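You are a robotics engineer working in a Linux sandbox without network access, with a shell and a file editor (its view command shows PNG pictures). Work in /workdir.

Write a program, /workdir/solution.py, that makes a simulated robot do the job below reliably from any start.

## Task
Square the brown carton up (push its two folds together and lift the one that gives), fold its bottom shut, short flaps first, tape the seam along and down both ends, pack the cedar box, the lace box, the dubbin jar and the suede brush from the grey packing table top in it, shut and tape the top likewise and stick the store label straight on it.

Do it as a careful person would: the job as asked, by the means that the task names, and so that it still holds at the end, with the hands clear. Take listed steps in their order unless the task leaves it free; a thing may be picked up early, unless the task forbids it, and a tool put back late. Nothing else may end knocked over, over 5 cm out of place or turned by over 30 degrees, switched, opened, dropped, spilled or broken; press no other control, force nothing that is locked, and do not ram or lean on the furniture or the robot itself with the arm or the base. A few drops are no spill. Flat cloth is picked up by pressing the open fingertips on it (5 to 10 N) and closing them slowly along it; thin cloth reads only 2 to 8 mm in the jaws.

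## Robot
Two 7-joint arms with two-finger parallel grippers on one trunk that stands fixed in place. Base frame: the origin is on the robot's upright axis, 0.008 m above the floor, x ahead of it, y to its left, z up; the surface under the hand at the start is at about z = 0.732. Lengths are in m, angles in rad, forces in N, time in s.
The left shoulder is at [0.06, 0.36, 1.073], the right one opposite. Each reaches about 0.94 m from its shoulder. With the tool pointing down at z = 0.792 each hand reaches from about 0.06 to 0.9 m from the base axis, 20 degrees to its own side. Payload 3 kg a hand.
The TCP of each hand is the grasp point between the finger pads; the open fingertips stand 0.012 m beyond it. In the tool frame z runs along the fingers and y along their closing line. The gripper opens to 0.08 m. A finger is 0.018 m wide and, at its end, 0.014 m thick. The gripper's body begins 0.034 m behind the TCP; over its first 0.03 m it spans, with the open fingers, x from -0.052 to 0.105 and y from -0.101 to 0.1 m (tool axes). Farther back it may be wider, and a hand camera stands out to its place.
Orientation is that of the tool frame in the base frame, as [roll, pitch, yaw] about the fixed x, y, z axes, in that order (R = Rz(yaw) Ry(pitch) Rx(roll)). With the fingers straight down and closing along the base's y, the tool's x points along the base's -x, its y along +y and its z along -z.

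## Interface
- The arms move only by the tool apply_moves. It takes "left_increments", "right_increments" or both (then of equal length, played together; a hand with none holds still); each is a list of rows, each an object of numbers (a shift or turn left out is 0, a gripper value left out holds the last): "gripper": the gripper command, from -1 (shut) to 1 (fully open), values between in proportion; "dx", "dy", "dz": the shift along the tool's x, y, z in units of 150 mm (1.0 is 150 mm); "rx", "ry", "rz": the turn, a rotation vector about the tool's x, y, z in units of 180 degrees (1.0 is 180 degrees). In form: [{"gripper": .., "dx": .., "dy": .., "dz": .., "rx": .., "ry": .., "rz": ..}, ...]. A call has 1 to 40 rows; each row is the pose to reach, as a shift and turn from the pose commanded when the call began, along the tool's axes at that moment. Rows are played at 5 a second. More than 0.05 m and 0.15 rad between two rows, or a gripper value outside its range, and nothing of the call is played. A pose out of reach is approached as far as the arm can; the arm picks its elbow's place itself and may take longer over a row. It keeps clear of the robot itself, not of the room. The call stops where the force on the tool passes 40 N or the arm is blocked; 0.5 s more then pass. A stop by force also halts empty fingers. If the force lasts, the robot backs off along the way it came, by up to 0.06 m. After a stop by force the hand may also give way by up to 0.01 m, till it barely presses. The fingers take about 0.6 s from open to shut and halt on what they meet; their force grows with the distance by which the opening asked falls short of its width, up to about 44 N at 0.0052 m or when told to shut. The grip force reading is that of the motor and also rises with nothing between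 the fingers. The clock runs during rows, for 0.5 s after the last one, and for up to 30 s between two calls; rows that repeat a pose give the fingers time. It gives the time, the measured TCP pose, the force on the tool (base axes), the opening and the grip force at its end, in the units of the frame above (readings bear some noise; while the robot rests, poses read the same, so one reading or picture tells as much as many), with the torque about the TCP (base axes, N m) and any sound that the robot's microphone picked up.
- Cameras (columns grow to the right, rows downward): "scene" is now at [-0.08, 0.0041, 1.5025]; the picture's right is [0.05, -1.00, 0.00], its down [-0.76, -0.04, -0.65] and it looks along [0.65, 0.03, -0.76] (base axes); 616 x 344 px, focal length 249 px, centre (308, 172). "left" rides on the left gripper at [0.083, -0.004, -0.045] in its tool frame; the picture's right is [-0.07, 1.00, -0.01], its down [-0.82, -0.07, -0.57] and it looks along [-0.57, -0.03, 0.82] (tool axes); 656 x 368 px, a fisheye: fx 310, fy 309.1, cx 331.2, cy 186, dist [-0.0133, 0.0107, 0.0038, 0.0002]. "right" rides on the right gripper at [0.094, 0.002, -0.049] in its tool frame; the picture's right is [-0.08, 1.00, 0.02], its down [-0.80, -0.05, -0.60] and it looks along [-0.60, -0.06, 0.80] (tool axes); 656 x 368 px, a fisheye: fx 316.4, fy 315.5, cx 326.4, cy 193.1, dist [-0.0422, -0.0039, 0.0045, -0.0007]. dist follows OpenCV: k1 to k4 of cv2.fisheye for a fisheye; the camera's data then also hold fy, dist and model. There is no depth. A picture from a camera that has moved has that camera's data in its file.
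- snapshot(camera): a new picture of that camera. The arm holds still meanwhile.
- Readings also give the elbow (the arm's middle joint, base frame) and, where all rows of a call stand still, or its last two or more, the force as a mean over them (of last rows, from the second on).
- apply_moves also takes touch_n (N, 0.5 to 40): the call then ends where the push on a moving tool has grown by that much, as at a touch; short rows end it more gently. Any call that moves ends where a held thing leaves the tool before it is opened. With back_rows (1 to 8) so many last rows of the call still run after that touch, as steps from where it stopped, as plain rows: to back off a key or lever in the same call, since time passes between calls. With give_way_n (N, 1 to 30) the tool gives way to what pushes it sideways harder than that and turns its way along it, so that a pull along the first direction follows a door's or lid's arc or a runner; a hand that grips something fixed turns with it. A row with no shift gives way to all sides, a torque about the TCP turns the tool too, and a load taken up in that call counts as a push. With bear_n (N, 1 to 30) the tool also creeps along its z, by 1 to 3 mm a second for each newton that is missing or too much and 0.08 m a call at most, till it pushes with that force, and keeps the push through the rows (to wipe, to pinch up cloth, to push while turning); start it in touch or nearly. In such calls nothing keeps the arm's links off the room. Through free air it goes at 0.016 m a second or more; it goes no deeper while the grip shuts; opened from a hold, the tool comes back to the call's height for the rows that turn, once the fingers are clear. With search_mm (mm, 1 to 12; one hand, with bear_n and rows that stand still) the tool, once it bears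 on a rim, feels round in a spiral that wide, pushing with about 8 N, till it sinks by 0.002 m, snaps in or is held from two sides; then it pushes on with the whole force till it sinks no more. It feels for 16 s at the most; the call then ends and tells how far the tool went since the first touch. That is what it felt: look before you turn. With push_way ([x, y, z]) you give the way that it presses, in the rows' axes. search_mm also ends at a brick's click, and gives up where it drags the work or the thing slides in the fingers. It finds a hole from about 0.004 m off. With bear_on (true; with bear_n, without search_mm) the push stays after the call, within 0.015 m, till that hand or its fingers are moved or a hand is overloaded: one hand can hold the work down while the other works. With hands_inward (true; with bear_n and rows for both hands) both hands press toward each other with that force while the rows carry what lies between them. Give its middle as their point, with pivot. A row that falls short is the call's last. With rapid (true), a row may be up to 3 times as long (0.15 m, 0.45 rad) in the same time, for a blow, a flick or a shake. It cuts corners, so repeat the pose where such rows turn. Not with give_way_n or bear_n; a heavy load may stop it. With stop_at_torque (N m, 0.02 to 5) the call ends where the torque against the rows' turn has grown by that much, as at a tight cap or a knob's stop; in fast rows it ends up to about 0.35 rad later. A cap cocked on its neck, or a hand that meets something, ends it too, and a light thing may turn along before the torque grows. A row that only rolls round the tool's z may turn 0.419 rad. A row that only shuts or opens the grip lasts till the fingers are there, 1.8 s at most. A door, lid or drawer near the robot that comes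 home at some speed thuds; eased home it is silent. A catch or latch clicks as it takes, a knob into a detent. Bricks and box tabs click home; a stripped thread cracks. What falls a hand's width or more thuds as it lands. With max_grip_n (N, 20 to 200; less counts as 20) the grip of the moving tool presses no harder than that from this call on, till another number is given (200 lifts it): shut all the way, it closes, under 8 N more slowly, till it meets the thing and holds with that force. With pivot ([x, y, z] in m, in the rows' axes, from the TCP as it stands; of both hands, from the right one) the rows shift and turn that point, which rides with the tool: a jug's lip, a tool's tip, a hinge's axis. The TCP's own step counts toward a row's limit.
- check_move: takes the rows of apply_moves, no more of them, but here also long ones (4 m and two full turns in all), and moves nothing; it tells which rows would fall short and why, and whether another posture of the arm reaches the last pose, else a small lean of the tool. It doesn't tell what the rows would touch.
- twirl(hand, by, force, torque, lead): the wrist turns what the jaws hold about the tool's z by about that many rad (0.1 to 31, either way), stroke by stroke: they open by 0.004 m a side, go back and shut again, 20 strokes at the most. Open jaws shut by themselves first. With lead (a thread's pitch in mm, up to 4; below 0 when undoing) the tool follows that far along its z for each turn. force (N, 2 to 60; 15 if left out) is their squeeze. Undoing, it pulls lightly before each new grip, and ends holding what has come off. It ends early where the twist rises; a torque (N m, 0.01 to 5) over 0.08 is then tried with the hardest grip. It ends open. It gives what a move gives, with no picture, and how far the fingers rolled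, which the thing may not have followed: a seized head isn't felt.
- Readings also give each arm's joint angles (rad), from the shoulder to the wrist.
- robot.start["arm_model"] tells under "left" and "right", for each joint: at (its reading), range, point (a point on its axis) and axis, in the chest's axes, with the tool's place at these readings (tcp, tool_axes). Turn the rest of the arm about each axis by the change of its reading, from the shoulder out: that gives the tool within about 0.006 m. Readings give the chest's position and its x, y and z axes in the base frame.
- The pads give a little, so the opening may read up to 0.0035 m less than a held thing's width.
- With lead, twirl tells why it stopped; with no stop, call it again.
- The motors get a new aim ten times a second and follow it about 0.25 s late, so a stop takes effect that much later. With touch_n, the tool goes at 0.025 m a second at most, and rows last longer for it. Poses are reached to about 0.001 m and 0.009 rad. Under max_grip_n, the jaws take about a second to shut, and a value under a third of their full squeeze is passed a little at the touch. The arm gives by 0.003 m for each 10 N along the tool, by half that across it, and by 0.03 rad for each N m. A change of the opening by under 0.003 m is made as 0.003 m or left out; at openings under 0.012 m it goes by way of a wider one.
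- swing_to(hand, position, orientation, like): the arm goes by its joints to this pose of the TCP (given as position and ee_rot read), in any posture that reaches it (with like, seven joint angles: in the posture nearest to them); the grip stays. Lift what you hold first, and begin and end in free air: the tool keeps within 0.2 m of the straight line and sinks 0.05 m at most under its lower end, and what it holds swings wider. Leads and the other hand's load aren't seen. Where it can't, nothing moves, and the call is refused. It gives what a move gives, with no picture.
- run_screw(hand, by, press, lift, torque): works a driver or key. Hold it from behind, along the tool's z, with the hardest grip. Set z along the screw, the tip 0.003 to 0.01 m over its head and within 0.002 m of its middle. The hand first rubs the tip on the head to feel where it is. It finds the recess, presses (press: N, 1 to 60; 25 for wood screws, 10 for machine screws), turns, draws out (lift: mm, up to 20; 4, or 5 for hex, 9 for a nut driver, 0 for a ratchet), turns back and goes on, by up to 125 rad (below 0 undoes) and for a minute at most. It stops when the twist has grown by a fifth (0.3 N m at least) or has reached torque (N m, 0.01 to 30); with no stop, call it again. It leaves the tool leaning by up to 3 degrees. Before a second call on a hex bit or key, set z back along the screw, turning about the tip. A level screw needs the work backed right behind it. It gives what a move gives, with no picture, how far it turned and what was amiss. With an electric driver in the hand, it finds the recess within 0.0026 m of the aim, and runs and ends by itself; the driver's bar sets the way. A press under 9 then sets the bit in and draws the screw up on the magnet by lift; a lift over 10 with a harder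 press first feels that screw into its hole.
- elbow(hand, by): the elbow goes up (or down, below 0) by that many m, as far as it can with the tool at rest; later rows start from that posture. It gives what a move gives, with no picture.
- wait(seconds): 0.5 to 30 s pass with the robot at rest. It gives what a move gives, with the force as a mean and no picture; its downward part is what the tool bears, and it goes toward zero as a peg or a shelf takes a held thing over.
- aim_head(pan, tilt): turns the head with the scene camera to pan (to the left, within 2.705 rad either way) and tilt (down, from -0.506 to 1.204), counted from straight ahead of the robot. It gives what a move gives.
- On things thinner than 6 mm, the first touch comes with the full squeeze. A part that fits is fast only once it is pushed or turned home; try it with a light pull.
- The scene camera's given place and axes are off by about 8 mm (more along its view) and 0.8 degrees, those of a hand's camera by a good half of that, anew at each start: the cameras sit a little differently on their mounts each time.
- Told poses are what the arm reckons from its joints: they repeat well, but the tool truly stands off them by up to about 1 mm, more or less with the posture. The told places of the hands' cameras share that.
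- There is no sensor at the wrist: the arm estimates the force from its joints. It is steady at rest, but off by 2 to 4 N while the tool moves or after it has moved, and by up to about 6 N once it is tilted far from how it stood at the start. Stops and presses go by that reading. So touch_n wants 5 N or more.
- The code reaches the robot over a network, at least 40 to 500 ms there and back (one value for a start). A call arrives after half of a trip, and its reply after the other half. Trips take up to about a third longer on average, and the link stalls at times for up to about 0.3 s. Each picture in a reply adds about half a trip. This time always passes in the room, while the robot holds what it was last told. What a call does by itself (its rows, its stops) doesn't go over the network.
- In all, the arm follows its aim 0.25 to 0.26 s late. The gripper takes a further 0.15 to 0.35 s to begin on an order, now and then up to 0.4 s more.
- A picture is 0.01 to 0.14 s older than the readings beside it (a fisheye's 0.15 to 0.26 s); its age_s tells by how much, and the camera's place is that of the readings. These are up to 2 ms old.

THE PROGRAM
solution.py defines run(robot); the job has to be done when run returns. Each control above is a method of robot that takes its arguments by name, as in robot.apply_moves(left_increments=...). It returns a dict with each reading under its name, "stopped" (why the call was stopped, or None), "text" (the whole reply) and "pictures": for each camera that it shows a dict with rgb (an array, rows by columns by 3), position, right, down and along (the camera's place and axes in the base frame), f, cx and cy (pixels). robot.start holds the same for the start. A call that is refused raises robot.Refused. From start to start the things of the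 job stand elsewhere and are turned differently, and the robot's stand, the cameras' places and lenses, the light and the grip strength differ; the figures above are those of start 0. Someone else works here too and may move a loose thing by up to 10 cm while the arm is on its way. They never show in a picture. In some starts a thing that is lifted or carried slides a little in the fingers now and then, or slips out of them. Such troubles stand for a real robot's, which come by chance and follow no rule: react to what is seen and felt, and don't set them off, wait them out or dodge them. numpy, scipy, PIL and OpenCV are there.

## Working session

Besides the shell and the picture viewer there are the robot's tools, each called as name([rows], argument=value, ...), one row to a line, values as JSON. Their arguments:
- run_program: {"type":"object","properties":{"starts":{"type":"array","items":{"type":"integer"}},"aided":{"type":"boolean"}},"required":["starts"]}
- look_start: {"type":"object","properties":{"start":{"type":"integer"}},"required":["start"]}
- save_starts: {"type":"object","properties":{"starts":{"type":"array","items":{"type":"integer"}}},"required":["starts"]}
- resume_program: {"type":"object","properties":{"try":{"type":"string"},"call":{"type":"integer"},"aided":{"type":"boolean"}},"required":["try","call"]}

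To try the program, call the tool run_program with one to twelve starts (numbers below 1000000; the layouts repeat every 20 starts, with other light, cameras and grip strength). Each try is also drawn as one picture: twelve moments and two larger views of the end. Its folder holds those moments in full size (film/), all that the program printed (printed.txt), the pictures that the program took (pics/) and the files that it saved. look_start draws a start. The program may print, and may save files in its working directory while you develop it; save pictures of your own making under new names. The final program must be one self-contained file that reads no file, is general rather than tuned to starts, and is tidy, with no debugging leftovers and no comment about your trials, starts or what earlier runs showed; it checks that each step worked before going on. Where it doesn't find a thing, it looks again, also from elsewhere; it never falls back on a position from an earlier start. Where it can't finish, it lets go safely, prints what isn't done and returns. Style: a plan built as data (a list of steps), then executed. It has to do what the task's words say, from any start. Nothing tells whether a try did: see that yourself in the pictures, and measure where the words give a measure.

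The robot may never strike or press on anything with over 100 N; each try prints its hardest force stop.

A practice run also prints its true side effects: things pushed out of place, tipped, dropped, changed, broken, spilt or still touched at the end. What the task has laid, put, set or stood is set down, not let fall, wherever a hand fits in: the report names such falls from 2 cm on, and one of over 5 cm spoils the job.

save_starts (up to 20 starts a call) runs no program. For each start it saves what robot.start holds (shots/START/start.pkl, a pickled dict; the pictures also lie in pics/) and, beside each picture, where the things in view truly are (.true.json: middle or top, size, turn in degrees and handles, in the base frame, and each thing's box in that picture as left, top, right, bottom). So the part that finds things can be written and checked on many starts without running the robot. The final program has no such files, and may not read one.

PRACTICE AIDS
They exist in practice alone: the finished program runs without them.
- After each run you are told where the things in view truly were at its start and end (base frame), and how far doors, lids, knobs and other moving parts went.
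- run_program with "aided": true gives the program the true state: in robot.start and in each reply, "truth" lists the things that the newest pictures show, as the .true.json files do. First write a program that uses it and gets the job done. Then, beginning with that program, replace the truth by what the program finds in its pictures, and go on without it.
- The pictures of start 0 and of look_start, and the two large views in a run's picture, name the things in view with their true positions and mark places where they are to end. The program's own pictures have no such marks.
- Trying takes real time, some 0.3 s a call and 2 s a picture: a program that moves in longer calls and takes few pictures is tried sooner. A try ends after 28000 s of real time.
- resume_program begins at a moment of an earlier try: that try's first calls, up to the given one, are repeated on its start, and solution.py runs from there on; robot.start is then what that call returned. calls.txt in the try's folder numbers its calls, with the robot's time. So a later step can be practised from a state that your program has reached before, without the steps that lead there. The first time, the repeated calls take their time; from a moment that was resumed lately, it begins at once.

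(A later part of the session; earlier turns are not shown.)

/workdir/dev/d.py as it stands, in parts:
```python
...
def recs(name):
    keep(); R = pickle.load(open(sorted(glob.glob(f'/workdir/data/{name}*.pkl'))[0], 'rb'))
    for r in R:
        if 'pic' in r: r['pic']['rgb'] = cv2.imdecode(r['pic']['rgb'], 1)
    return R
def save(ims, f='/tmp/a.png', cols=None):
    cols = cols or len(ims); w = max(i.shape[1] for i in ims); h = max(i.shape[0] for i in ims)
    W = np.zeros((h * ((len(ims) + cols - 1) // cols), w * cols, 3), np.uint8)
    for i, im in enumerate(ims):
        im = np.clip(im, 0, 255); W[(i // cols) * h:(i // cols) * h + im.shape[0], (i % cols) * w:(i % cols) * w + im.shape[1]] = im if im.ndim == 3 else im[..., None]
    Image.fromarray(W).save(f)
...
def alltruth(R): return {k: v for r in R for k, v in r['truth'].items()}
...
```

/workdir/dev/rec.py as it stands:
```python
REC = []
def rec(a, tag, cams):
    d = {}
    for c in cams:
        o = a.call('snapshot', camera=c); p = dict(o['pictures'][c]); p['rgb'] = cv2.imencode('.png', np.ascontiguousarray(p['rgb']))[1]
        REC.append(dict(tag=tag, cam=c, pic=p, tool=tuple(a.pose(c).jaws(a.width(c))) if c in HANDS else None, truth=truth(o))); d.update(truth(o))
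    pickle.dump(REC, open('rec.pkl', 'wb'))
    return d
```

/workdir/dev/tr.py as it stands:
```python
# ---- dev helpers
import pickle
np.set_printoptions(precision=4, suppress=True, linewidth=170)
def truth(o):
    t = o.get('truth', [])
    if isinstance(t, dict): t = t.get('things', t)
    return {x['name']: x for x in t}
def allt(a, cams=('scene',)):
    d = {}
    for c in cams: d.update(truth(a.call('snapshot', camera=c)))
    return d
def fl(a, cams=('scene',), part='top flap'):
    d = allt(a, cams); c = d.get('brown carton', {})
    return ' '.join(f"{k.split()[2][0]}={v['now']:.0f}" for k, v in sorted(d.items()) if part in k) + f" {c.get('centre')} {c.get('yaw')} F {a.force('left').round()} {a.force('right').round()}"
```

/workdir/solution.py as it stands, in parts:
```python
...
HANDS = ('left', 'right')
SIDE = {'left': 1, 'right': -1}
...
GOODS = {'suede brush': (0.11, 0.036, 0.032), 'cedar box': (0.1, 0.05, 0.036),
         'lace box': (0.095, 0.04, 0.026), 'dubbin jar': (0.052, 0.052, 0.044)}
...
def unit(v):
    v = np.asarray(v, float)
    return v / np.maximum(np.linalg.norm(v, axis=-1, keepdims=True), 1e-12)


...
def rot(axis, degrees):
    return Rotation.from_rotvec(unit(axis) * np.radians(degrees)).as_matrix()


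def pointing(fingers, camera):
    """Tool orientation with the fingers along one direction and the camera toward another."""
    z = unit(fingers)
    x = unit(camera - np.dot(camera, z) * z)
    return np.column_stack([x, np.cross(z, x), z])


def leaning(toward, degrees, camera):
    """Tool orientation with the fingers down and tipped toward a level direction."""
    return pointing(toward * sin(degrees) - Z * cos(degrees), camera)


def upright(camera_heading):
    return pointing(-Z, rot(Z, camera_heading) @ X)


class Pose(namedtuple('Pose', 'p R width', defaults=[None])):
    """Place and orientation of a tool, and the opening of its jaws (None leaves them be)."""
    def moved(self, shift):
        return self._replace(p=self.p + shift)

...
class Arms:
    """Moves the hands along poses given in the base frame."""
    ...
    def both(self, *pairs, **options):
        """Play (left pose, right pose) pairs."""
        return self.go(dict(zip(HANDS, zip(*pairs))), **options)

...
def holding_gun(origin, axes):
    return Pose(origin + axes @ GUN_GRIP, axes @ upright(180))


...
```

View /tmp/a.png

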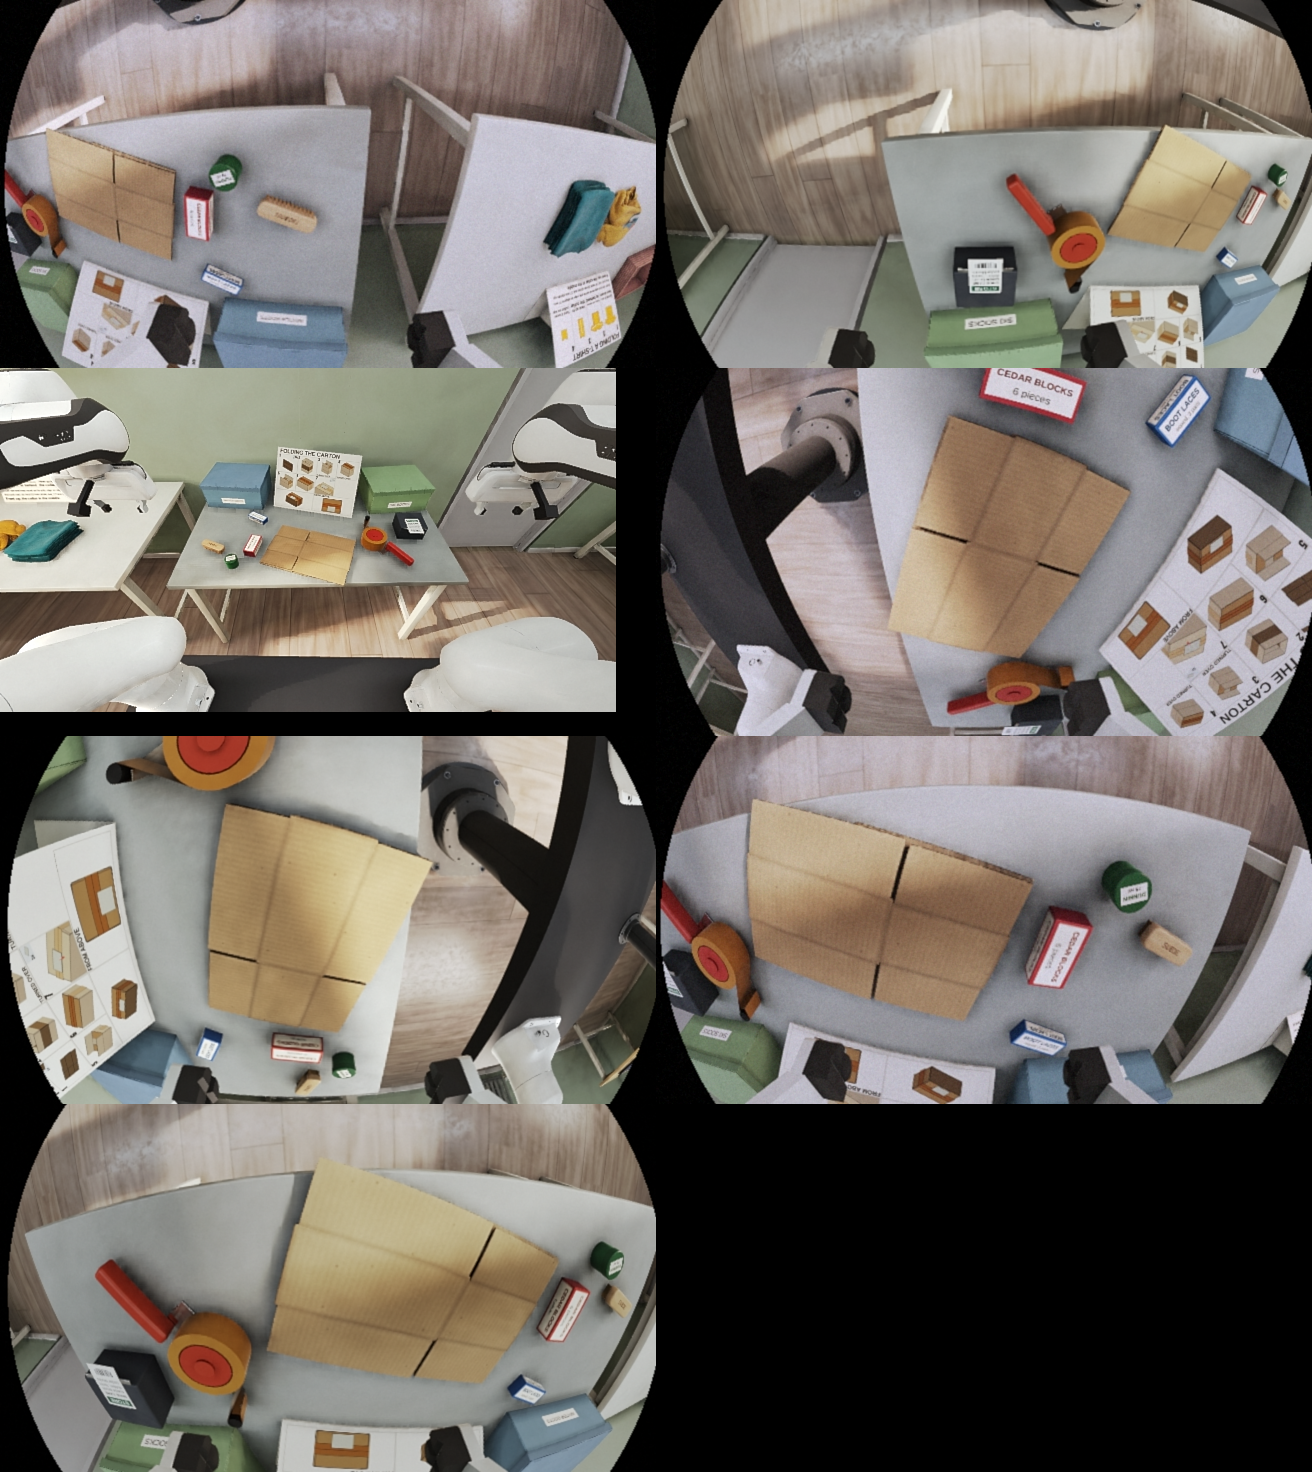

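```bash
cd /workdir && cat > dev/e41.py <<'EOF'
def run(robot):
    a = Arms(robot)
    a.both([Pose(np.array([0.38, 0.47 * SIDE[h], 1.15]), upright(180), 0.08) for h in HANDS], hold=1)
    d = rec(a, 'park', ('left', 'right', 'scene')); d = {**truth(robot.start), **d}
    zt = d['red tape gun']['foot_top_z'][0]
    l, k = np.array(d['brown carton left wall']['centre']), np.array(d['brown carton back wall']['centre']); u = unit((k - l) * [1, 1, 0]); c = l + 0.11 * u; c[2] = zt
    w = np.cross(Z, unit(c * [1, 1, 0])); f = np.cross(w, Z)
    def tr(tag, fn):
        try: fn()
        except Exception as x: print(tag, str(x)[:100])
    tr('side', lambda: a.both([Pose(c + SIDE[h] * 0.17 * w - 0.04 * f + 0.3 * Z, leaning(-SIDE[h] * w, 5, SIDE[h] * w)) for h in HANDS], hold=1))
    d.update(rec(a, 'side', HANDS))
    tr('front', lambda: a.both([Pose(c + SIDE[h] * 0.135 * w - 0.1 * f + 0.27 * Z, pointing(-Z, -f)) for h in HANDS], hold=1))
    d.update(rec(a, 'front', HANDS))
    g = d['red tape gun']; gp = holding_gun(np.array(g['centre']), rot(Z, g['yaw'])).moved(0.2 * Z)
    l = d['store label']; o = rot(Z, l['yaw'] - 90) @ X; lp = Pose(np.array(l['centre']) + 0.13 * Z + 0.02 * o, leaning(o, 0, o))
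    rights = [('gun2', gp.moved(0.1 * rot(Z, g['yaw']) @ X * 0 + 0.04 * Z)), ('gun', gp.moved(-0.06 * Z)), ('label', lp), ('label2', lp.moved(-0.04 * Z + 0.04 * np.cross(Z, o)))]
    for nm, (tag, rp) in zip(GOODS, rights):
        it = d[nm]; x = rot(Z, it['yaw']) @ X
        if x @ [-0.7, 0.7, 0] < 0: x = -x
        p = np.array(it['centre']) + 0.015 * x + 0.15 * Z; P = Pose(p, leaning(x, 12, x))
        tr(nm, lambda: a.both((P.moved(0.12 * Z), rp.moved(0.08 * Z)), (P, rp), hold=1))
        rec(a, nm, ('left',)); rec(a, tag, ('right',))
        tr(nm, lambda: a.both((P.moved(0.12 * Z), rp.moved(0.08 * Z))))
EOF
cat src/[0-3]*.py dev/tr.py dev/rec.py dev/e41.py > solution.py; python3 -c "import ast;ast.parse(open('solution.py').read())"; df -h /workdir | tail -1
```

```text
/dev/vda        252G  1.8G   80G   3% /
```

run_program(starts=[100,101,102,103,104,105,106,107,108,109], aided=true)

```text
start 100: the program ran to its end; ended at 44 s after 26 calls; force stops 0; side effects: none; picture: runs/068_start100/film.png
truly, at the start (base frame, m): brown carton middle [0.487, 0.106, 0.734], turned -2.0 degrees; cedar box middle [0.541, 0.416, 0.75], turned -110.0 degrees; brown carton inside top [0.485, 0.061, 0.81], turned -2.0 degrees; lace box middle [0.725, 0.322, 0.745], turned -136.0 degrees; dubbin jar middle [0.53, 0.291, 0.754], turned -115.0 degrees; suede brush middle [0.418, 0.425, 0.748], turned 98.0 degrees; store label middle [0.503, -0.375, 0.807], turned -97.0 degrees; brown carton left bottom flap middle [0.448, 0.022, 0.74], turned to 0.0 degrees (shut 90.0, open 0.0); brown carton front bottom flap middle [0.483, 0.017, 0.734], turned to 0.0 degrees (shut 90.0, open 0.0); red tape gun middle [0.563, -0.223, 0.761], turned -9.0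 degrees; brown carton back bottom flap middle [0.633, 0.01, 0.743], turned to 0.0 degrees (shut 90.0, open 0.0); brown carton left wall middle [0.452, 0.107, 0.74], turned to 2.0 degrees (shut 90.0, open 0.0); brown carton left top flap middle [0.455, 0.192, 0.74], turned to 0.0 degrees (shut 90.0, open 0.0); brown carton front top flap middle [0.49, 0.194, 0.734], turned to 0.0 degrees (shut 90.0, open 0.0); brown carton back wall middle [0.636, 0.099, 0.743], turned to 178.0 degrees (shut 90.0, open 0.0); brown carton back top flap middle [0.64, 0.188, 0.743], turned to 0.0 degrees (shut 90.0, open 0.0)
truly, at the end (base frame, m): brown carton middle [0.487, 0.106, 0.734], turned -2.0 degrees; cedar box middle [0.541, 0.416, 0.75], turned -110.0 degrees; brown carton inside top [0.485, 0.061, 0.81], turned -2.0 degrees; lace box middle [0.725, 0.322, 0.745], turned -136.0 degrees; dubbin jar middle [0.53, 0.291, 0.754], turned -115.0 degrees; suede brush middle [0.418, 0.425, 0.748], turned 98.0 degrees; store label middle [0.503, -0.375, 0.807], turned -97.0 degrees; label feeder middle [0.54, -0.38, 0.769], turned -97.0 degrees; red tape gun middle [0.563, -0.223, 0.761], turned -9.0 degrees; brown carton front top flap middle [0.49, 0.194, 0.734], turned to 0.0 degrees (shut 90.0, open 0.0); brown carton left top flap middle [0.455, 0.192, 0.74], turned to 0.0 degrees (shut 90.0, open 0.0); brown carton back top flap middle [0.64, 0.188, 0.743], turned to 0.0 degrees (shut 90.0, open 0.0); brown carton right top flap middle [0.675, 0.183, 0.736], turned to -0.0 degrees (shut 90.0, open 0.0); brown carton left wall middle [0.452, 0.107, 0.74], turned to 2.0 degrees (shut 90.0, open 0.0); brown carton back wall middle [0.636, 0.099, 0.743], turned to 178.0 degrees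 (shut 90.0, open 0.0); store box lid middle [0.846, -0.39, 0.858], turned -98.0 degrees
truly, parts that move: brown carton left bottom flap turns from 90 (shut) to 0 (open) degrees: 0 at the start, 0 to 0 on the way, 0 at the end; brown carton front bottom flap turns from 90 (shut) to 0 (open) degrees: 0 at the start, 0 to 0 on the way, 0 at the end; brown carton back bottom flap turns from 90 (shut) to 0 (open) degrees: 0 at the start, 0 to 0 on the way, 0 at the end; brown carton left wall turns from 90 (shut) to 0 (open) degrees: 2 at the start, 2 to 2 on the way, 2 at the end; brown carton left top flap turns from 90 (shut) to 0 (open) degrees: 0 at the start, 0 to 0 on the way, 0 at the end; brown carton front top flap turns from 90 (shut) to 0 (open) degrees: 0 at the start, 0 to 0 on the way, 0 at the end; brown carton back wall turns from 90 (shut) to 0 (open) degrees: 178 at the start, 178 to 178 on the way, 178 at the end; brown carton back top flap turns from 90 (shut) to 0 (open) degrees: 0 at the start, 0 to 0 on the way, 0 at the end

start 101: the program ran to its end; ended at 34 s after 26 calls; force stops 0; side effects: none; picture: runs/068_start101/film.png
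truly, at the start (base frame, m): brown carton middle [0.515, 0.169, 0.734], turned -74.0 degrees; cedar box middle [0.598, 0.547, 0.75], turned 110.0 degrees; brown carton inside top [0.472, 0.157, 0.81], turned -74.0 degrees; lace box middle [0.615, 0.388, 0.745], turned 10.0 degrees; dubbin jar middle [0.738, 0.258, 0.754], turned 43.0 degrees; suede brush middle [0.496, 0.493, 0.748], turned -139.0 degrees; store label middle [0.676, -0.384, 0.807], turned -62.0 degrees; brown carton back top flap middle [0.642, 0.05, 0.743], turned to 0.0 degrees (shut 90.0, open 0.0); brown carton back wall middle [0.557, 0.025, 0.743], turned to 178.0 degrees (shut 90.0, open 0.0); red tape gun middle [0.684, -0.185, 0.761], turned -5.0 degrees; brown carton back bottom flap middle [0.471, 0.001, 0.743], turned to 0.0 degrees (shut 90.0, open 0.0); brown carton front top flap middle [0.601, 0.194, 0.734], turned to 0.0 degrees (shut 90.0, open 0.0); brown carton left top flap middle [0.587, 0.226, 0.74], turned to 0.0 degrees (shut 90.0, open 0.0); brown carton left wall middle [0.506, 0.203, 0.74], turned to 2.0 degrees (shut 90.0, open 0.0); brown carton front bottom flap middle [0.43, 0.145, 0.734], turned to 0.0 degrees (shut 90.0, open 0.0); brown carton left bottom flap middle [0.424, 0.18, 0.74], turned to 0.0 degrees (shut 90.0, open 0.0)
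truly, at the end (base frame, m): brown carton middle [0.515, 0.169, 0.734], turned -74.0 degrees; cedar box middle [0.598, 0.547, 0.75], turned 110.0 degrees; brown carton inside top [0.472, 0.157, 0.81], turned -74.0 degrees; lace box middle [0.615, 0.388, 0.745], turned 10.0 degrees; dubbin jar middle [0.738, 0.258, 0.754], turned 43.0 degrees; suede brush middle [0.496, 0.493, 0.748], turned -139.0 degrees; store label middle [0.676, -0.384, 0.807], turned -62.0 degrees; label feeder middle [0.709, -0.366, 0.769], turned -62.0 degrees; brown carton left top flap middle [0.587, 0.226, 0.74], turned to 0.0 degrees (shut 90.0, open 0.0); brown carton front top flap middle [0.601, 0.194, 0.734], turned to 0.0 degrees (shut 90.0, open 0.0); red tape gun middle [0.684, -0.185, 0.761], turned -5.0 degrees; brown carton back top flap middle [0.642, 0.05, 0.743], turned to 0.0 degrees (shut 90.0, open 0.0); brown carton left wall middle [0.506, 0.203, 0.74], turned to 2.0 degrees (shut 90.0, open 0.0); store box lid middle [1.0, -0.3, 0.858], turned -88.0 degrees; brown carton right top flap middle [0.648, 0.015, 0.736], turned to -0.0 degrees (shut 90.0, open 0.0); leaflet middle [1.032, 0.105, 0.864], turned -87.0 degrees
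truly, parts that move: brown carton back top flap turns from 90 (shut) to 0 (open) degrees: 0 at the start, 0 to 0 on the way, 0 at the end; brown carton back wall turns from 90 (shut) to 0 (open) degrees: 178 at the start, 178 to 178 on the way, 178 at the end; brown carton back bottom flap turns from 90 (shut) to 0 (open) degrees: 0 at the start, 0 to 0 on the way, 0 at the end; brown carton front top flap turns from 90 (shut) to 0 (open) degrees: 0 at the start, 0 to 0 on the way, 0 at the end; brown carton left top flap turns from 90 (shut) to 0 (open) degrees: 0 at the start, 0 to 0 on the way, 0 at the end; brown carton left wall turns from 90 (shut) to 0 (open) degrees: 2 at the start, 2 to 2 on the way, 2 at the end; brown carton front bottom flap turns from 90 (shut) to 0 (open) degrees: 0 at the start, 0 to 0 on the way, 0 at the end; brown carton left bottom flap turns from 90 (shut) to 0 (open) degrees: 0 at the start, 0 to 0 on the way, 0 at the end

start 102: the program ran to its end; ended at 39 s after 26 calls; force stops 0; side effects: none; picture: runs/068_start102/film.png
truly, at the start (base frame, m): brown carton middle [0.48, 0.045, 0.747], turned -123.0 degrees; cedar box middle [0.675, 0.282, 0.764], turned -102.0 degrees; brown carton inside top [0.442, 0.069, 0.824], turned -123.0 degrees; lace box middle [0.53, 0.223, 0.759], turned 180.0 degrees; dubbin jar middle [0.372, 0.351, 0.768], turned 45.0 degrees; suede brush middle [0.531, 0.36, 0.762], turned 37.0 degrees; store label middle [0.419, -0.533, 0.821], turned -97.0 degrees; brown carton back top flap middle [0.472, -0.129, 0.757], turned to 0.0 degrees (shut 90.0, open 0.0); brown carton back wall middle [0.398, -0.081, 0.757], turned to 178.0 degrees (shut 90.0, open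 0.0); brown carton front top flap middle [0.554, -0.004, 0.747], turned to 0.0 degrees (shut 90.0, open 0.0); brown carton left top flap middle [0.57, 0.027, 0.754], turned to 0.0 degrees (shut 90.0, open 0.0); leaflet middle [0.757, -0.116, 0.878], turned -107.0 degrees; brown carton left wall middle [0.499, 0.074, 0.754], turned to 2.0 degrees (shut 90.0, open 0.0); brown carton back bottom flap middle [0.323, -0.032, 0.757], turned to 0.0 degrees (shut 90.0, open 0.0); brown carton left bottom flap middle [0.428, 0.121, 0.754], turned to 0.0 degrees (shut 90.0, open 0.0); brown carton right bottom flap middle [0.307, -0.064, 0.75], turned to -0.0 degrees (shut 90.0, open 0.0)
truly, at the end (base frame, m): brown carton middle [0.48, 0.045, 0.747], turned -123.0 degrees; cedar box middle [0.675, 0.282, 0.764], turned -102.0 degrees; brown carton inside top [0.442, 0.069, 0.824], turned -123.0 degrees; lace box middle [0.53, 0.223, 0.759], turned 180.0 degrees; dubbin jar middle [0.372, 0.351, 0.768], turned 45.0 degrees; suede brush middle [0.531, 0.36, 0.762], turned 37.0 degrees; store label middle [0.419, -0.533, 0.821], turned -97.0 degrees; label feeder middle [0.457, -0.537, 0.783], turned -97.0 degrees; red tape gun middle [0.412, -0.326, 0.775], turned -23.0 degrees; store box lid middle [0.747, -0.541, 0.872], turned -100.0 degrees; brown carton left bottom flap middle [0.428, 0.121, 0.754], turned to 0.0 degrees (shut 90.0, open 0.0); brown carton front bottom flap middle [0.405, 0.093, 0.747], turned to 0.0 degrees (shut 90.0, open 0.0); store box middle [0.747, -0.541, 0.814], turned -100.0 degrees; brown carton left wall middle [0.499, 0.074, 0.754], turned to 2.0 degrees (shut 90.0, open 0.0)
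truly, parts that move: brown carton back top flap turns from 90 (shut) to 0 (open) degrees: 0 at the start, 0 to 0 on the way, 0 at the end; brown carton back wall turns from 90 (shut) to 0 (open) degrees: 178 at the start, 178 to 178 on the way, 178 at the end; brown carton front top flap turns from 90 (shut) to 0 (open) degrees: 0 at the start, 0 to 0 on the way, 0 at the end; brown carton left top flap turns from 90 (shut) to 0 (open) degrees: 0 at the start, 0 to 0 on the way, 0 at the end; brown carton left wall turns from 90 (shut) to 0 (open) degrees: 2 at the start, 2 to 2 on the way, 2 at the end; brown carton back bottom flap turns from 90 (shut) to 0 (open) degrees: 0 at the start, 0 to 0 on the way, 0 at the end; brown carton left bottom flap turns from 90 (shut) to 0 (open) degrees: 0 at the start, 0 to 0 on the way, 0 at the end; brown carton right bottom flap turns from 90 (shut) to 0 (open) degrees: -0 at the start, -0 to -0 on the way, -0 at the end

start 103: the program ran to its end; ended at 38 s after 26 calls; force stops 0; side effects: none; picture: runs/068_start103/film.png
truly, at the start (base frame, m): cedar box middle [0.641, 0.515, 0.763], turned -10.0 degrees; brown carton inside top [0.641, 0.315, 0.823], turned -173.0 degrees; lace box middle [0.527, 0.458, 0.758], turned -99.0 degrees; dubbin jar middle [0.558, 0.667, 0.767], turned 76.0 degrees; suede brush middle [0.43, 0.589, 0.761], turned -93.0 degrees; store label middle [0.671, -0.254, 0.82], turned -76.0 degrees; brown carton back top flap middle [0.508, 0.164, 0.756], turned to 0.0 degrees (shut 90.0, open 0.0); brown carton right top flap middle [0.473, 0.164, 0.749], turned to -0.0 degrees (shut 90.0, open 0.0); brown carton front top flap middle [0.657, 0.182, 0.747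], turned to 0.0 degrees (shut 90.0, open 0.0); brown carton left top flap middle [0.691, 0.19, 0.753], turned to 0.0 degrees (shut 90.0, open 0.0); brown carton back wall middle [0.498, 0.252, 0.756], turned to 178.0 degrees (shut 90.0, open 0.0); red tape gun middle [0.643, -0.103, 0.774], turned 24.0 degrees; brown carton right wall middle [0.463, 0.248, 0.749], turned to 2.0 degrees (shut 90.0, open 0.0); brown carton right bottom flap middle [0.453, 0.332, 0.749], turned to -0.0 degrees (shut 90.0, open 0.0); brown carton left wall middle [0.681, 0.274, 0.753], turned to 2.0 degrees (shut 90.0, open 0.0); brown carton back bottom flap middle [0.487, 0.34, 0.756], turned to 0.0 degrees (shut 90.0, open 0.0)
truly, at the end (base frame, m): cedar box middle [0.641, 0.515, 0.763], turned -10.0 degrees; brown carton inside top [0.641, 0.315, 0.823], turned -173.0 degrees; lace box middle [0.527, 0.458, 0.758], turned -99.0 degrees; dubbin jar middle [0.558, 0.667, 0.767], turned 76.0 degrees; suede brush middle [0.43, 0.589, 0.761], turned -93.0 degrees; store label middle [0.671, -0.254, 0.82], turned -76.0 degrees; label feeder middle [0.708, -0.245, 0.782], turned -76.0 degrees; red tape gun middle [0.643, -0.103, 0.774], turned 24.0 degrees; store box lid middle [0.854, 0.664, 0.871], turned -73.0 degrees; store box middle [0.854, 0.664, 0.813], turned -73.0 degrees; store box lid middle [1.014, -0.157, 0.871], turned -83.0 degrees; store box middle [1.014, -0.157, 0.813], turned -83.0 degrees; brown carton front bottom flap middle [0.636, 0.358, 0.747], turned to 0.0 degrees (shut 90.0, open 0.0); brown carton left bottom flap middle [0.671, 0.359, 0.753], turned to 0.0 degrees (shut 90.0, open 0.0); brown carton back bottom flap middle [0.487, 0.34, 0.756], turned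 to 0.0 degrees (shut 90.0, open 0.0)
truly, parts that move: brown carton back top flap turns from 90 (shut) to 0 (open) degrees: 0 at the start, 0 to 0 on the way, 0 at the end; brown carton right top flap turns from 90 (shut) to 0 (open) degrees: -0 at the start, -0 to -0 on the way, -0 at the end; brown carton front top flap turns from 90 (shut) to 0 (open) degrees: 0 at the start, 0 to 0 on the way, 0 at the end; brown carton left top flap turns from 90 (shut) to 0 (open) degrees: 0 at the start, 0 to 0 on the way, 0 at the end; brown carton back wall turns from 90 (shut) to 0 (open) degrees: 178 at the start, 178 to 178 on the way, 178 at the end; brown carton right wall turns from 90 (shut) to 0 (open) degrees: 2 at the start, 2 to 2 on the way, 2 at the end; brown carton right bottom flap turns from 90 (shut) to 0 (open) degrees: -0 at the start, -0 to -0 on the way, -0 at the end; brown carton left wall turns from 90 (shut) to 0 (open) degrees: 2 at the start, 2 to 2 on the way, 2 at the end

start 104: the program ran to its end; ended at 35 s after 26 calls; force stops 0; side effects: none; picture: runs/068_start104/film.png
truly, at the start (base frame, m): brown carton middle [0.541, 0.052, 0.745], turned -94.0 degrees; cedar box middle [0.622, 0.439, 0.762], turned -30.0 degrees; brown carton inside top [0.496, 0.055, 0.822], turned -94.0 degrees; lace box middle [0.639, 0.25, 0.757], turned 108.0 degrees; dubbin jar middle [0.483, 0.305, 0.766], turned 76.0 degrees; suede brush middle [0.473, 0.403, 0.76], turned 45.0 degrees; store label middle [0.486, -0.475, 0.819], turned -104.0 degrees; brown carton back wall middle [0.529, -0.098, 0.755], turned to 178.0 degrees (shut 90.0, open 0.0); brown carton back top flap middle [0.618, -0.105, 0.755], turned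 to 0.0 degrees (shut 90.0, open 0.0); brown carton back bottom flap middle [0.441, -0.091, 0.755], turned to 0.0 degrees (shut 90.0, open 0.0); red tape gun middle [0.549, -0.292, 0.773], turned 2.0 degrees; brown carton front top flap middle [0.629, 0.045, 0.745], turned to 0.0 degrees (shut 90.0, open 0.0); brown carton left wall middle [0.544, 0.087, 0.752], turned to 2.0 degrees (shut 90.0, open 0.0); brown carton front bottom flap middle [0.452, 0.059, 0.745], turned to 0.0 degrees (shut 90.0, open 0.0); brown carton left top flap middle [0.628, 0.08, 0.752], turned to 0.0 degrees (shut 90.0, open 0.0); brown carton left bottom flap middle [0.459, 0.093, 0.752], turned to 0.0 degrees (shut 90.0, open 0.0)
truly, at the end (base frame, m): brown carton middle [0.541, 0.052, 0.745], turned -94.0 degrees; cedar box middle [0.622, 0.439, 0.762], turned -30.0 degrees; brown carton inside top [0.496, 0.055, 0.822], turned -94.0 degrees; lace box middle [0.639, 0.25, 0.757], turned 108.0 degrees; dubbin jar middle [0.483, 0.305, 0.766], turned 76.0 degrees; suede brush middle [0.473, 0.403, 0.76], turned 45.0 degrees; store label middle [0.486, -0.475, 0.819], turned -104.0 degrees; label feeder middle [0.523, -0.484, 0.781], turned -104.0 degrees; red tape gun middle [0.549, -0.292, 0.773], turned 2.0 degrees; brown carton left bottom flap middle [0.459, 0.093, 0.752], turned to 0.0 degrees (shut 90.0, open 0.0); brown carton left wall middle [0.544, 0.087, 0.752], turned to 2.0 degrees (shut 90.0, open 0.0); brown carton front bottom flap middle [0.452, 0.059, 0.745], turned to 0.0 degrees (shut 90.0, open 0.0); brown carton left top flap middle [0.628, 0.08, 0.752], turned to 0.0 degrees (shut 90.0, open 0.0); brown carton front top flap middle [0.629, 0.045, 0.745],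 turned to 0.0 degrees (shut 90.0, open 0.0); store box lid middle [0.863, -0.448, 0.87], turned -107.0 degrees
truly, parts that move: brown carton back wall turns from 90 (shut) to 0 (open) degrees: 178 at the start, 178 to 178 on the way, 178 at the end; brown carton back top flap turns from 90 (shut) to 0 (open) degrees: 0 at the start, 0 to 0 on the way, 0 at the end; brown carton back bottom flap turns from 90 (shut) to 0 (open) degrees: 0 at the start, 0 to 0 on the way, 0 at the end; brown carton front top flap turns from 90 (shut) to 0 (open) degrees: 0 at the start, 0 to 0 on the way, 0 at the end; brown carton left wall turns from 90 (shut) to 0 (open) degrees: 2 at the start, 2 to 2 on the way, 2 at the end; brown carton front bottom flap turns from 90 (shut) to 0 (open) degrees: 0 at the start, 0 to 0 on the way, 0 at the end; brown carton left top flap turns from 90 (shut) to 0 (open) degrees: 0 at the start, 0 to 0 on the way, 0 at the end; brown carton left bottom flap turns from 90 (shut) to 0 (open) degrees: 0 at the start, 0 to 0 on the way, 0 at the end

start 105: the program ran to its end; ended at 27 s after 26 calls; force stops 0; side effects: none; picture: runs/068_start105/film.png
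truly, at the start (base frame, m): brown carton middle [0.548, -0.058, 0.749], turned -100.0 degrees; cedar box middle [0.643, 0.218, 0.766], turned -43.0 degrees; brown carton inside top [0.504, -0.051, 0.826], turned -100.0 degrees; lace box middle [0.763, 0.099, 0.761], turned 171.0 degrees; dubbin jar middle [0.72, -0.095, 0.77], turned 149.0 degrees; suede brush middle [0.448, 0.3, 0.764], turned 90.0 degrees; store label middle [0.446, -0.568, 0.823], turned -100.0 degrees; brown carton back wall middle [0.522, -0.206, 0.758], turned to 178.0 degrees (shut 90.0, open 0.0); brown carton back top flap middle [0.61, -0.221, 0.758], turned to 0.0 degrees (shut 90.0, open 0.0); brown carton back bottom flap middle [0.435, -0.191, 0.758], turned to 0.0 degrees (shut 90.0, open 0.0); red tape gun middle [0.501, -0.417, 0.777], turned 13.0 degrees; brown carton front top flap middle [0.635, -0.073, 0.749], turned to 0.0 degrees (shut 90.0, open 0.0); brown carton left wall middle [0.553, -0.023, 0.756], turned to 2.0 degrees (shut 90.0, open 0.0); brown carton front bottom flap middle [0.46, -0.043, 0.749], turned to 0.0 degrees (shut 90.0, open 0.0); brown carton left top flap middle [0.637, -0.038, 0.756], turned to 0.0 degrees (shut 90.0, open 0.0); brown carton left bottom flap middle [0.47, -0.009, 0.756], turned to 0.0 degrees (shut 90.0, open 0.0)
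truly, at the end (base frame, m): brown carton middle [0.548, -0.058, 0.749], turned -100.0 degrees; cedar box middle [0.643, 0.218, 0.766], turned -43.0 degrees; brown carton inside top [0.504, -0.051, 0.826], turned -100.0 degrees; lace box middle [0.763, 0.099, 0.761], turned 171.0 degrees; dubbin jar middle [0.72, -0.095, 0.77], turned 149.0 degrees; suede brush middle [0.448, 0.3, 0.764], turned 90.0 degrees; store label middle [0.446, -0.568, 0.823], turned -100.0 degrees; label feeder middle [0.483, -0.575, 0.785], turned -100.0 degrees; brown carton left top flap middle [0.637, -0.038, 0.756], turned to 0.0 degrees (shut 90.0, open 0.0); red tape gun middle [0.501, -0.417, 0.777], turned 13.0 degrees; brown carton front top flap middle [0.635, -0.073, 0.749], turned to 0.0 degrees (shut 90.0, open 0.0); store box lid middle [0.999, 0.193, 0.874], turned -97.0 degrees; brown carton left wall middle [0.553, -0.023, 0.756], turned to 2.0 degrees (shut 90.0, open 0.0); store box middle [0.999, 0.193, 0.816], turned -97.0 degrees; brown carton left bottom flap middle [0.47, -0.009, 0.756], turned to 0.0 degrees (shut 90.0, open 0.0); leaflet middle [0.938, -0.222, 0.88], turned -100.0 degrees
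truly, parts that move: brown carton back wall turns from 90 (shut) to 0 (open) degrees: 178 at the start, 178 to 178 on the way, 178 at the end; brown carton back top flap turns from 90 (shut) to 0 (open) degrees: 0 at the start, 0 to 0 on the way, 0 at the end; brown carton back bottom flap turns from 90 (shut) to 0 (open) degrees: 0 at the start, 0 to 0 on the way, 0 at the end; brown carton front top flap turns from 90 (shut) to 0 (open) degrees: 0 at the start, 0 to 0 on the way, 0 at the end; brown carton left wall turns from 90 (shut) to 0 (open) degrees: 2 at the start, 2 to 2 on the way, 2 at the end; brown carton front bottom flap turns from 90 (shut) to 0 (open) degrees: 0 at the start, 0 to 0 on the way, 0 at the end; brown carton left top flap turns from 90 (shut) to 0 (open) degrees: 0 at the start, 0 to 0 on the way, 0 at the end; brown carton left bottom flap turns from 90 (shut) to 0 (open) degrees: 0 at the start, 0 to 0 on the way, 0 at the end
dubbin jar out of reach
dubbin jar out of reach

start 106: the program ran to its end; ended at 38 s after 26 calls; force stops 0; side effects: none; picture: runs/068_start106/film.png
truly, at the start (base frame, m): brown carton middle [0.548, 0.187, 0.738], turned -57.0 degrees; cedar box middle [0.695, 0.505, 0.754], turned 167.0 degrees; brown carton inside top [0.511, 0.163, 0.815], turned -57.0 degrees; lace box middle [0.595, 0.401, 0.749], turned -108.0 degrees; dubbin jar middle [0.546, 0.496, 0.758], turned -147.0 degrees; suede brush middle [0.726, 0.332, 0.752], turned -126.0 degrees; store label middle [0.635, -0.396, 0.811], turned -46.0 degrees; brown carton back wall middle [0.63, 0.062, 0.747], turned to 178.0 degrees (shut 90.0, open 0.0); brown carton back bottom flap middle [0.556, 0.013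, 0.747], turned to 0.1 degrees (shut 90.0, open 0.0); brown carton back top flap middle [0.704, 0.111, 0.747], turned to 0.0 degrees (shut 90.0, open 0.0); red tape gun middle [0.695, -0.15, 0.765], turned -33.0 degrees; brown carton left top flap middle [0.6, 0.263, 0.745], turned to 0.0 degrees (shut 90.0, open 0.0); brown carton left wall middle [0.529, 0.217, 0.745], turned to 2.0 degrees (shut 90.0, open 0.0); brown carton front bottom flap middle [0.474, 0.139, 0.738], turned to 0.0 degrees (shut 90.0, open 0.0); brown carton front top flap middle [0.622, 0.236, 0.738], turned to 0.0 degrees (shut 90.0, open 0.0); brown carton left bottom flap middle [0.458, 0.17, 0.745], turned to 0.0 degrees (shut 90.0, open 0.0)
truly, at the end (base frame, m): brown carton middle [0.548, 0.187, 0.738], turned -57.0 degrees; cedar box middle [0.695, 0.505, 0.754], turned 167.0 degrees; brown carton inside top [0.511, 0.163, 0.815], turned -57.0 degrees; lace box middle [0.595, 0.401, 0.749], turned -108.0 degrees; dubbin jar middle [0.546, 0.496, 0.758], turned -147.0 degrees; suede brush middle [0.726, 0.332, 0.752], turned -126.0 degrees; store label middle [0.635, -0.396, 0.811], turned -46.0 degrees; label feeder middle [0.662, -0.37, 0.773], turned -46.0 degrees; red tape gun middle [0.695, -0.15, 0.765], turned -33.0 degrees; brown carton left top flap middle [0.6, 0.263, 0.745], turned to 0.0 degrees (shut 90.0, open 0.0); brown carton left wall middle [0.529, 0.217, 0.745], turned to 2.0 degrees (shut 90.0, open 0.0); brown carton front top flap middle [0.622, 0.236, 0.738], turned to 0.0 degrees (shut 90.0, open 0.0); store box lid middle [1.023, -0.288, 0.862], turned -83.0 degrees; brown carton left bottom flap middle [0.458, 0.17, 0.745], turned to 0.0 degrees (shut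 90.0, open 0.0); store box middle [1.023, -0.288, 0.804], turned -83.0 degrees
truly, parts that move: brown carton back wall turns from 90 (shut) to 0 (open) degrees: 178 at the start, 178 to 178 on the way, 178 at the end; brown carton back bottom flap turns from 90 (shut) to 0 (open) degrees: 0.1 at the start, 0.1 to 0.1 on the way, 0.1 at the end; brown carton back top flap turns from 90 (shut) to 0 (open) degrees: 0 at the start, 0 to 0 on the way, 0 at the end; brown carton left top flap turns from 90 (shut) to 0 (open) degrees: 0 at the start, 0 to 0 on the way, 0 at the end; brown carton left wall turns from 90 (shut) to 0 (open) degrees: 2 at the start, 2 to 2 on the way, 2 at the end; brown carton front bottom flap turns from 90 (shut) to 0 (open) degrees: 0 at the start, 0 to 0 on the way, 0 at the end; brown carton front top flap turns from 90 (shut) to 0 (open) degrees: 0 at the start, 0 to 0 on the way, 0 at the end; brown carton left bottom flap turns from 90 (shut) to 0 (open) degrees: 0 at the start, 0 to 0 on the way, 0 at the end

start 107: the program ran to its end; ended at 33 s after 26 calls; force stops 0; side effects: none; picture: runs/068_start107/film.png
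truly, at the start (base frame, m): brown carton middle [0.619, 0.074, 0.738], turned -108.0 degrees; cedar box middle [0.618, 0.253, 0.754], turned -11.0 degrees; brown carton inside top [0.577, 0.088, 0.815], turned -108.0 degrees; lace box middle [0.812, 0.264, 0.749], turned 60.0 degrees; dubbin jar middle [0.523, 0.325, 0.758], turned -73.0 degrees; suede brush middle [0.61, 0.429, 0.752], turned 66.0 degrees; store label middle [0.693, -0.465, 0.811], turned -92.0 degrees; brown carton back wall middle [0.572, -0.069, 0.747], turned to 178.0 degrees (shut 90.0, open 0.0); brown carton back bottom flap middle [0.488, -0.041, 0.747], turned to 0.0 degrees (shut 90.0, open 0.0); brown carton back top flap middle [0.657, -0.096, 0.747], turned to 0.0 degrees (shut 90.0, open 0.0); brown carton front bottom flap middle [0.535, 0.102, 0.738], turned to 0.0 degrees (shut 90.0, open 0.0); brown carton left wall middle [0.63, 0.107, 0.744], turned to 2.0 degrees (shut 90.0, open 0.0); brown carton left bottom flap middle [0.549, 0.134, 0.744], turned to 0.0 degrees (shut 90.0, open 0.0); brown carton front top flap middle [0.703, 0.046, 0.738], turned to 0.0 degrees (shut 90.0, open 0.0); red tape gun middle [0.63, -0.315, 0.765], turned 35.0 degrees; brown carton left top flap middle [0.711, 0.081, 0.744], turned to 0.0 degrees (shut 90.0, open 0.0)
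truly, at the end (base frame, m): brown carton middle [0.619, 0.074, 0.738], turned -108.0 degrees; cedar box middle [0.618, 0.253, 0.754], turned -11.0 degrees; brown carton inside top [0.577, 0.088, 0.815], turned -108.0 degrees; lace box middle [0.812, 0.264, 0.749], turned 60.0 degrees; dubbin jar middle [0.523, 0.325, 0.758], turned -73.0 degrees; suede brush middle [0.61, 0.429, 0.752], turned 66.0 degrees; store label middle [0.693, -0.465, 0.811], turned -92.0 degrees; label feeder middle [0.731, -0.466, 0.774], turned -92.0 degrees; red tape gun middle [0.63, -0.315, 0.765], turned 35.0 degrees; store box lid middle [0.996, -0.443, 0.863], turned -83.0 degrees; brown carton left bottom flap middle [0.549, 0.134, 0.744], turned to 0.0 degrees (shut 90.0, open 0.0); brown carton front bottom flap middle [0.535, 0.102, 0.738], turned to 0.0 degrees (shut 90.0, open 0.0); brown carton left wall middle [0.63, 0.107, 0.744], turned to 2.0 degrees (shut 90.0, open 0.0); store box middle [0.996, -0.443, 0.804], turned -83.0 degrees; brown carton left top flap middle [0.711, 0.081, 0.744], turned to 0.0 degrees (shut 90.0, open 0.0); brown carton right top flap middle [0.642, -0.128, 0.741], turned to -0.0 degrees (shut 90.0, open 0.0)
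truly, parts that move: brown carton back wall turns from 90 (shut) to 0 (open) degrees: 178 at the start, 178 to 178 on the way, 178 at the end; brown carton back bottom flap turns from 90 (shut) to 0 (open) degrees: 0 at the start, 0 to 0 on the way, 0 at the end; brown carton back top flap turns from 90 (shut) to 0 (open) degrees: 0 at the start, 0 to 0 on the way, 0 at the end; brown carton front bottom flap turns from 90 (shut) to 0 (open) degrees: 0 at the start, 0 to 0 on the way, 0 at the end; brown carton left wall turns from 90 (shut) to 0 (open) degrees: 2 at the start, 2 to 2 on the way, 2 at the end; brown carton left bottom flap turns from 90 (shut) to 0 (open) degrees: 0 at the start, 0 to 0 on the way, 0 at the end; brown carton front top flap turns from 90 (shut) to 0 (open) degrees: 0 at the start, 0 to 0 on the way, 0 at the end; brown carton left top flap turns from 90 (shut) to 0 (open) degrees: 0 at the start, 0 to 0 on the way, 0 at the end

start 108: the program ran to its end; ended at 33 s after 26 calls; force stops 0; side effects: none; picture: runs/068_start108/film.png
truly, at the start (base frame, m): brown carton middle [0.602, 0.133, 0.74], turned -74.0 degrees; cedar box middle [0.63, 0.483, 0.756], turned -44.0 degrees; brown carton inside top [0.559, 0.12, 0.817], turned -74.0 degrees; lace box middle [0.551, 0.3, 0.751], turned -3.0 degrees; dubbin jar middle [0.431, 0.359, 0.76], turned -13.0 degrees; suede brush middle [0.504, 0.526, 0.754], turned -8.0 degrees; store label middle [0.522, -0.356, 0.813], turned -101.0 degrees; brown carton back bottom flap middle [0.558, -0.036, 0.749], turned to 0.0 degrees (shut 90.0, open 0.0); brown carton front bottom flap middle [0.517, 0.108, 0.74], turned to 0.0 degrees (shut 90.0, open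 0.0); brown carton left bottom flap middle [0.511, 0.143, 0.746], turned to 0.0 degrees (shut 90.0, open 0.0); brown carton back wall middle [0.644, -0.011, 0.749], turned to 178.0 degrees (shut 90.0, open 0.0); brown carton left wall middle [0.592, 0.166, 0.746], turned to 2.0 degrees (shut 90.0, open 0.0); red tape gun middle [0.572, -0.191, 0.767], turned -13.0 degrees; brown carton back top flap middle [0.729, 0.013, 0.749], turned to 0.0 degrees (shut 90.0, open 0.0); brown carton front top flap middle [0.687, 0.157, 0.74], turned to 0.0 degrees (shut 90.0, open 0.0); brown carton left top flap middle [0.674, 0.19, 0.746], turned to 0.0 degrees (shut 90.0, open 0.0)
truly, at the end (base frame, m): brown carton middle [0.602, 0.133, 0.74], turned -74.0 degrees; cedar box middle [0.63, 0.483, 0.756], turned -44.0 degrees; brown carton inside top [0.559, 0.12, 0.817], turned -74.0 degrees; lace box middle [0.551, 0.3, 0.751], turned -3.0 degrees; dubbin jar middle [0.431, 0.359, 0.76], turned -13.0 degrees; suede brush middle [0.504, 0.526, 0.754], turned -8.0 degrees; store label middle [0.522, -0.356, 0.813], turned -101.0 degrees; label feeder middle [0.56, -0.363, 0.776], turned -101.0 degrees; red tape gun middle [0.572, -0.191, 0.767], turned -13.0 degrees; brown carton left bottom flap middle [0.511, 0.143, 0.746], turned to 0.0 degrees (shut 90.0, open 0.0); brown carton left wall middle [0.592, 0.166, 0.746], turned to 2.0 degrees (shut 90.0, open 0.0); brown carton front bottom flap middle [0.517, 0.108, 0.74], turned to 0.0 degrees (shut 90.0, open 0.0); brown carton right bottom flap middle [0.572, -0.069, 0.743], turned to -0.0 degrees (shut 90.0, open 0.0); brown carton left top flap middle [0.674, 0.19, 0.746], turned to 0.0 degrees (shut 90.0, open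 0.0); brown carton back bottom flap middle [0.558, -0.036, 0.749], turned to 0.0 degrees (shut 90.0, open 0.0); store box lid middle [0.921, -0.346, 0.865], turned -94.0 degrees
truly, parts that move: brown carton back bottom flap turns from 90 (shut) to 0 (open) degrees: 0 at the start, 0 to 0 on the way, 0 at the end; brown carton front bottom flap turns from 90 (shut) to 0 (open) degrees: 0 at the start, 0 to 0 on the way, 0 at the end; brown carton left bottom flap turns from 90 (shut) to 0 (open) degrees: 0 at the start, 0 to 0 on the way, 0 at the end; brown carton back wall turns from 90 (shut) to 0 (open) degrees: 178 at the start, 178 to 178 on the way, 178 at the end; brown carton left wall turns from 90 (shut) to 0 (open) degrees: 2 at the start, 2 to 2 on the way, 2 at the end; brown carton back top flap turns from 90 (shut) to 0 (open) degrees: 0 at the start, 0 to 0 on the way, 0 at the end; brown carton front top flap turns from 90 (shut) to 0 (open) degrees: 0 at the start, 0 to 0 on the way, 0 at the end; brown carton left top flap turns from 90 (shut) to 0 (open) degrees: 0 at the start, 0 to 0 on the way, 0 at the end

start 109: the program ran to its end; ended at 30 s after 26 calls; force stops 0; side effects: none; picture: runs/068_start109/film.png
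truly, at the start (base frame, m): brown carton middle [0.39, 0.039, 0.735], turned -78.0 degrees; cedar box middle [0.634, 0.083, 0.751], turned 39.0 degrees; brown carton inside top [0.346, 0.03, 0.812], turned -78.0 degrees; lace box middle [0.626, 0.29, 0.746], turned 1.0 degrees; dubbin jar middle [0.602, -0.053, 0.755], turned -179.0 degrees; suede brush middle [0.462, 0.365, 0.749], turned -175.0 degrees; store label middle [0.467, -0.526, 0.808], turned -121.0 degrees; brown carton back top flap middle [0.507, -0.09, 0.744], turned to 0.0 degrees (shut 90.0, open 0.0); brown carton left top flap middle [0.466, 0.09, 0.741], turned to 0.0 degrees (shut 90.0, open 0.0); brown carton back wall middle [0.42, -0.108, 0.744], turned to 178.0 degrees (shut 90.0, open 0.0); red tape gun middle [0.517, -0.351, 0.762], turned -29.0 degrees; brown carton front top flap middle [0.477, 0.057, 0.735], turned to 0.0 degrees (shut 90.0, open 0.0); brown carton left wall middle [0.383, 0.073, 0.741], turned to 2.0 degrees (shut 90.0, open 0.0); brown carton back bottom flap middle [0.333, -0.126, 0.744], turned to 0.0 degrees (shut 90.0, open 0.0); store box lid middle [0.866, 0.328, 0.86], turned -92.0 degrees; brown carton left bottom flap middle [0.299, 0.056, 0.741], turned to 0.0 degrees (shut 90.0, open 0.0)
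truly, at the end (base frame, m): cedar box middle [0.634, 0.083, 0.751], turned 39.0 degrees; brown carton inside top [0.346, 0.03, 0.812], turned -78.0 degrees; lace box middle [0.626, 0.29, 0.746], turned 1.0 degrees; dubbin jar middle [0.602, -0.053, 0.755], turned -179.0 degrees; suede brush middle [0.462, 0.365, 0.749], turned -175.0 degrees; store label middle [0.467, -0.526, 0.808], turned -121.0 degrees; label feeder middle [0.5, -0.545, 0.771], turned -121.0 degrees; brown carton back top flap middle [0.507, -0.09, 0.744], turned to 0.0 degrees (shut 90.0, open 0.0); brown carton right top flap middle [0.51, -0.125, 0.738], turned to -0.0 degrees (shut 90.0, open 0.0); red tape gun middle [0.517, -0.351, 0.762], turned -29.0 degrees; brown carton front top flap middle [0.477, 0.057, 0.735], turned to 0.0 degrees (shut 90.0, open 0.0); brown carton back wall middle [0.42, -0.108, 0.744], turned to 178.0 degrees (shut 90.0, open 0.0); brown carton left top flap middle [0.466, 0.09, 0.741], turned to 0.0 degrees (shut 90.0, open 0.0); brown carton right wall middle [0.427, -0.143, 0.738], turned to 2.0 degrees (shut 90.0, open 0.0); leaflet middle [0.886, -0.067, 0.866], turned -95.0 degrees; brown carton left wall middle [0.383, 0.073, 0.741], turned to 2.0 degrees (shut 90.0, open 0.0)
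truly, parts that move: brown carton back top flap turns from 90 (shut) to 0 (open) degrees: 0 at the start, 0 to 0 on the way, 0 at the end; brown carton left top flap turns from 90 (shut) to 0 (open) degrees: 0 at the start, 0 to 0 on the way, 0 at the end; brown carton back wall turns from 90 (shut) to 0 (open) degrees: 178 at the start, 178 to 178 on the way, 178 at the end; brown carton front top flap turns from 90 (shut) to 0 (open) degrees: 0 at the start, 0 to 0 on the way, 0 at the end; brown carton left wall turns from 90 (shut) to 0 (open) degrees: 2 at the start, 2 to 2 on the way, 2 at the end; brown carton back bottom flap turns from 90 (shut) to 0 (open) degrees: 0 at the start, 0 to 0 on the way, 0 at the end; brown carton left bottom flap turns from 90 (shut) to 0 (open) degrees: 0 at the start, 0 to 0 on the way, 0 at the end; brown carton right bottom flap turns from 90 (shut) to 0 (open) degrees: -0 at the start, -0 to -0 on the way, -0 at the end
```

```bash
cd /workdir/dev; python3 -c "
exec(open('d.py').read())
R=recs('068_start101'); T=alltruth(R)
for k,v in T.items():
    if 'carton' not in k and k not in GOODS: print(k, {a:b for a,b in v.items() if a not in ('name','box')})
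print(alltruth(recs('068_start103'))['store box'])
save([r['pic']['rgb'][:,100:560] for r in R[7::2]+R[8::2]],'/tmp/a.png',4)
"
```

```text
store label {'centre': [0.676, -0.384, 0.807], 'size': [0.06, 0.09, 0.0], 'yaw': -62.0, 'tilt': 0, 'foot_top_z': [0.806, 0.808]}
red tape gun {'centre': [0.684, -0.185, 0.761], 'size': [0.307, 0.125, 0.058], 'yaw': -5.0, 'tilt': 0, 'foot_top_z': [0.732, 0.79], 'handles': [[0.589, -0.195, 0.761]]}
label feeder {'centre': [0.709, -0.366, 0.769], 'size': [0.12, 0.118, 0.075], 'yaw': -62.0, 'tilt': 0, 'foot_top_z': [0.732, 0.807]}
store box lid {'centre': [1.0, -0.3, 0.858], 'size': [0.31, 0.24, 0.025], 'yaw': -88.0, 'tilt': 0, 'foot_top_z': [0.846, 0.871]}
leaflet {'centre': [1.032, 0.105, 0.864], 'size': [0.42, 0.193, 0.265], 'yaw': -87.0, 'tilt': 0, 'foot_top_z': [0.732, 0.997]}
{'name': 'store box', 'centre': [1.014, -0.157, 0.813], 'size': [0.302, 0.232, 0.136], 'yaw': -83.0, 'tilt': 0, 'foot_top_z': [0.745, 0.881]}
```

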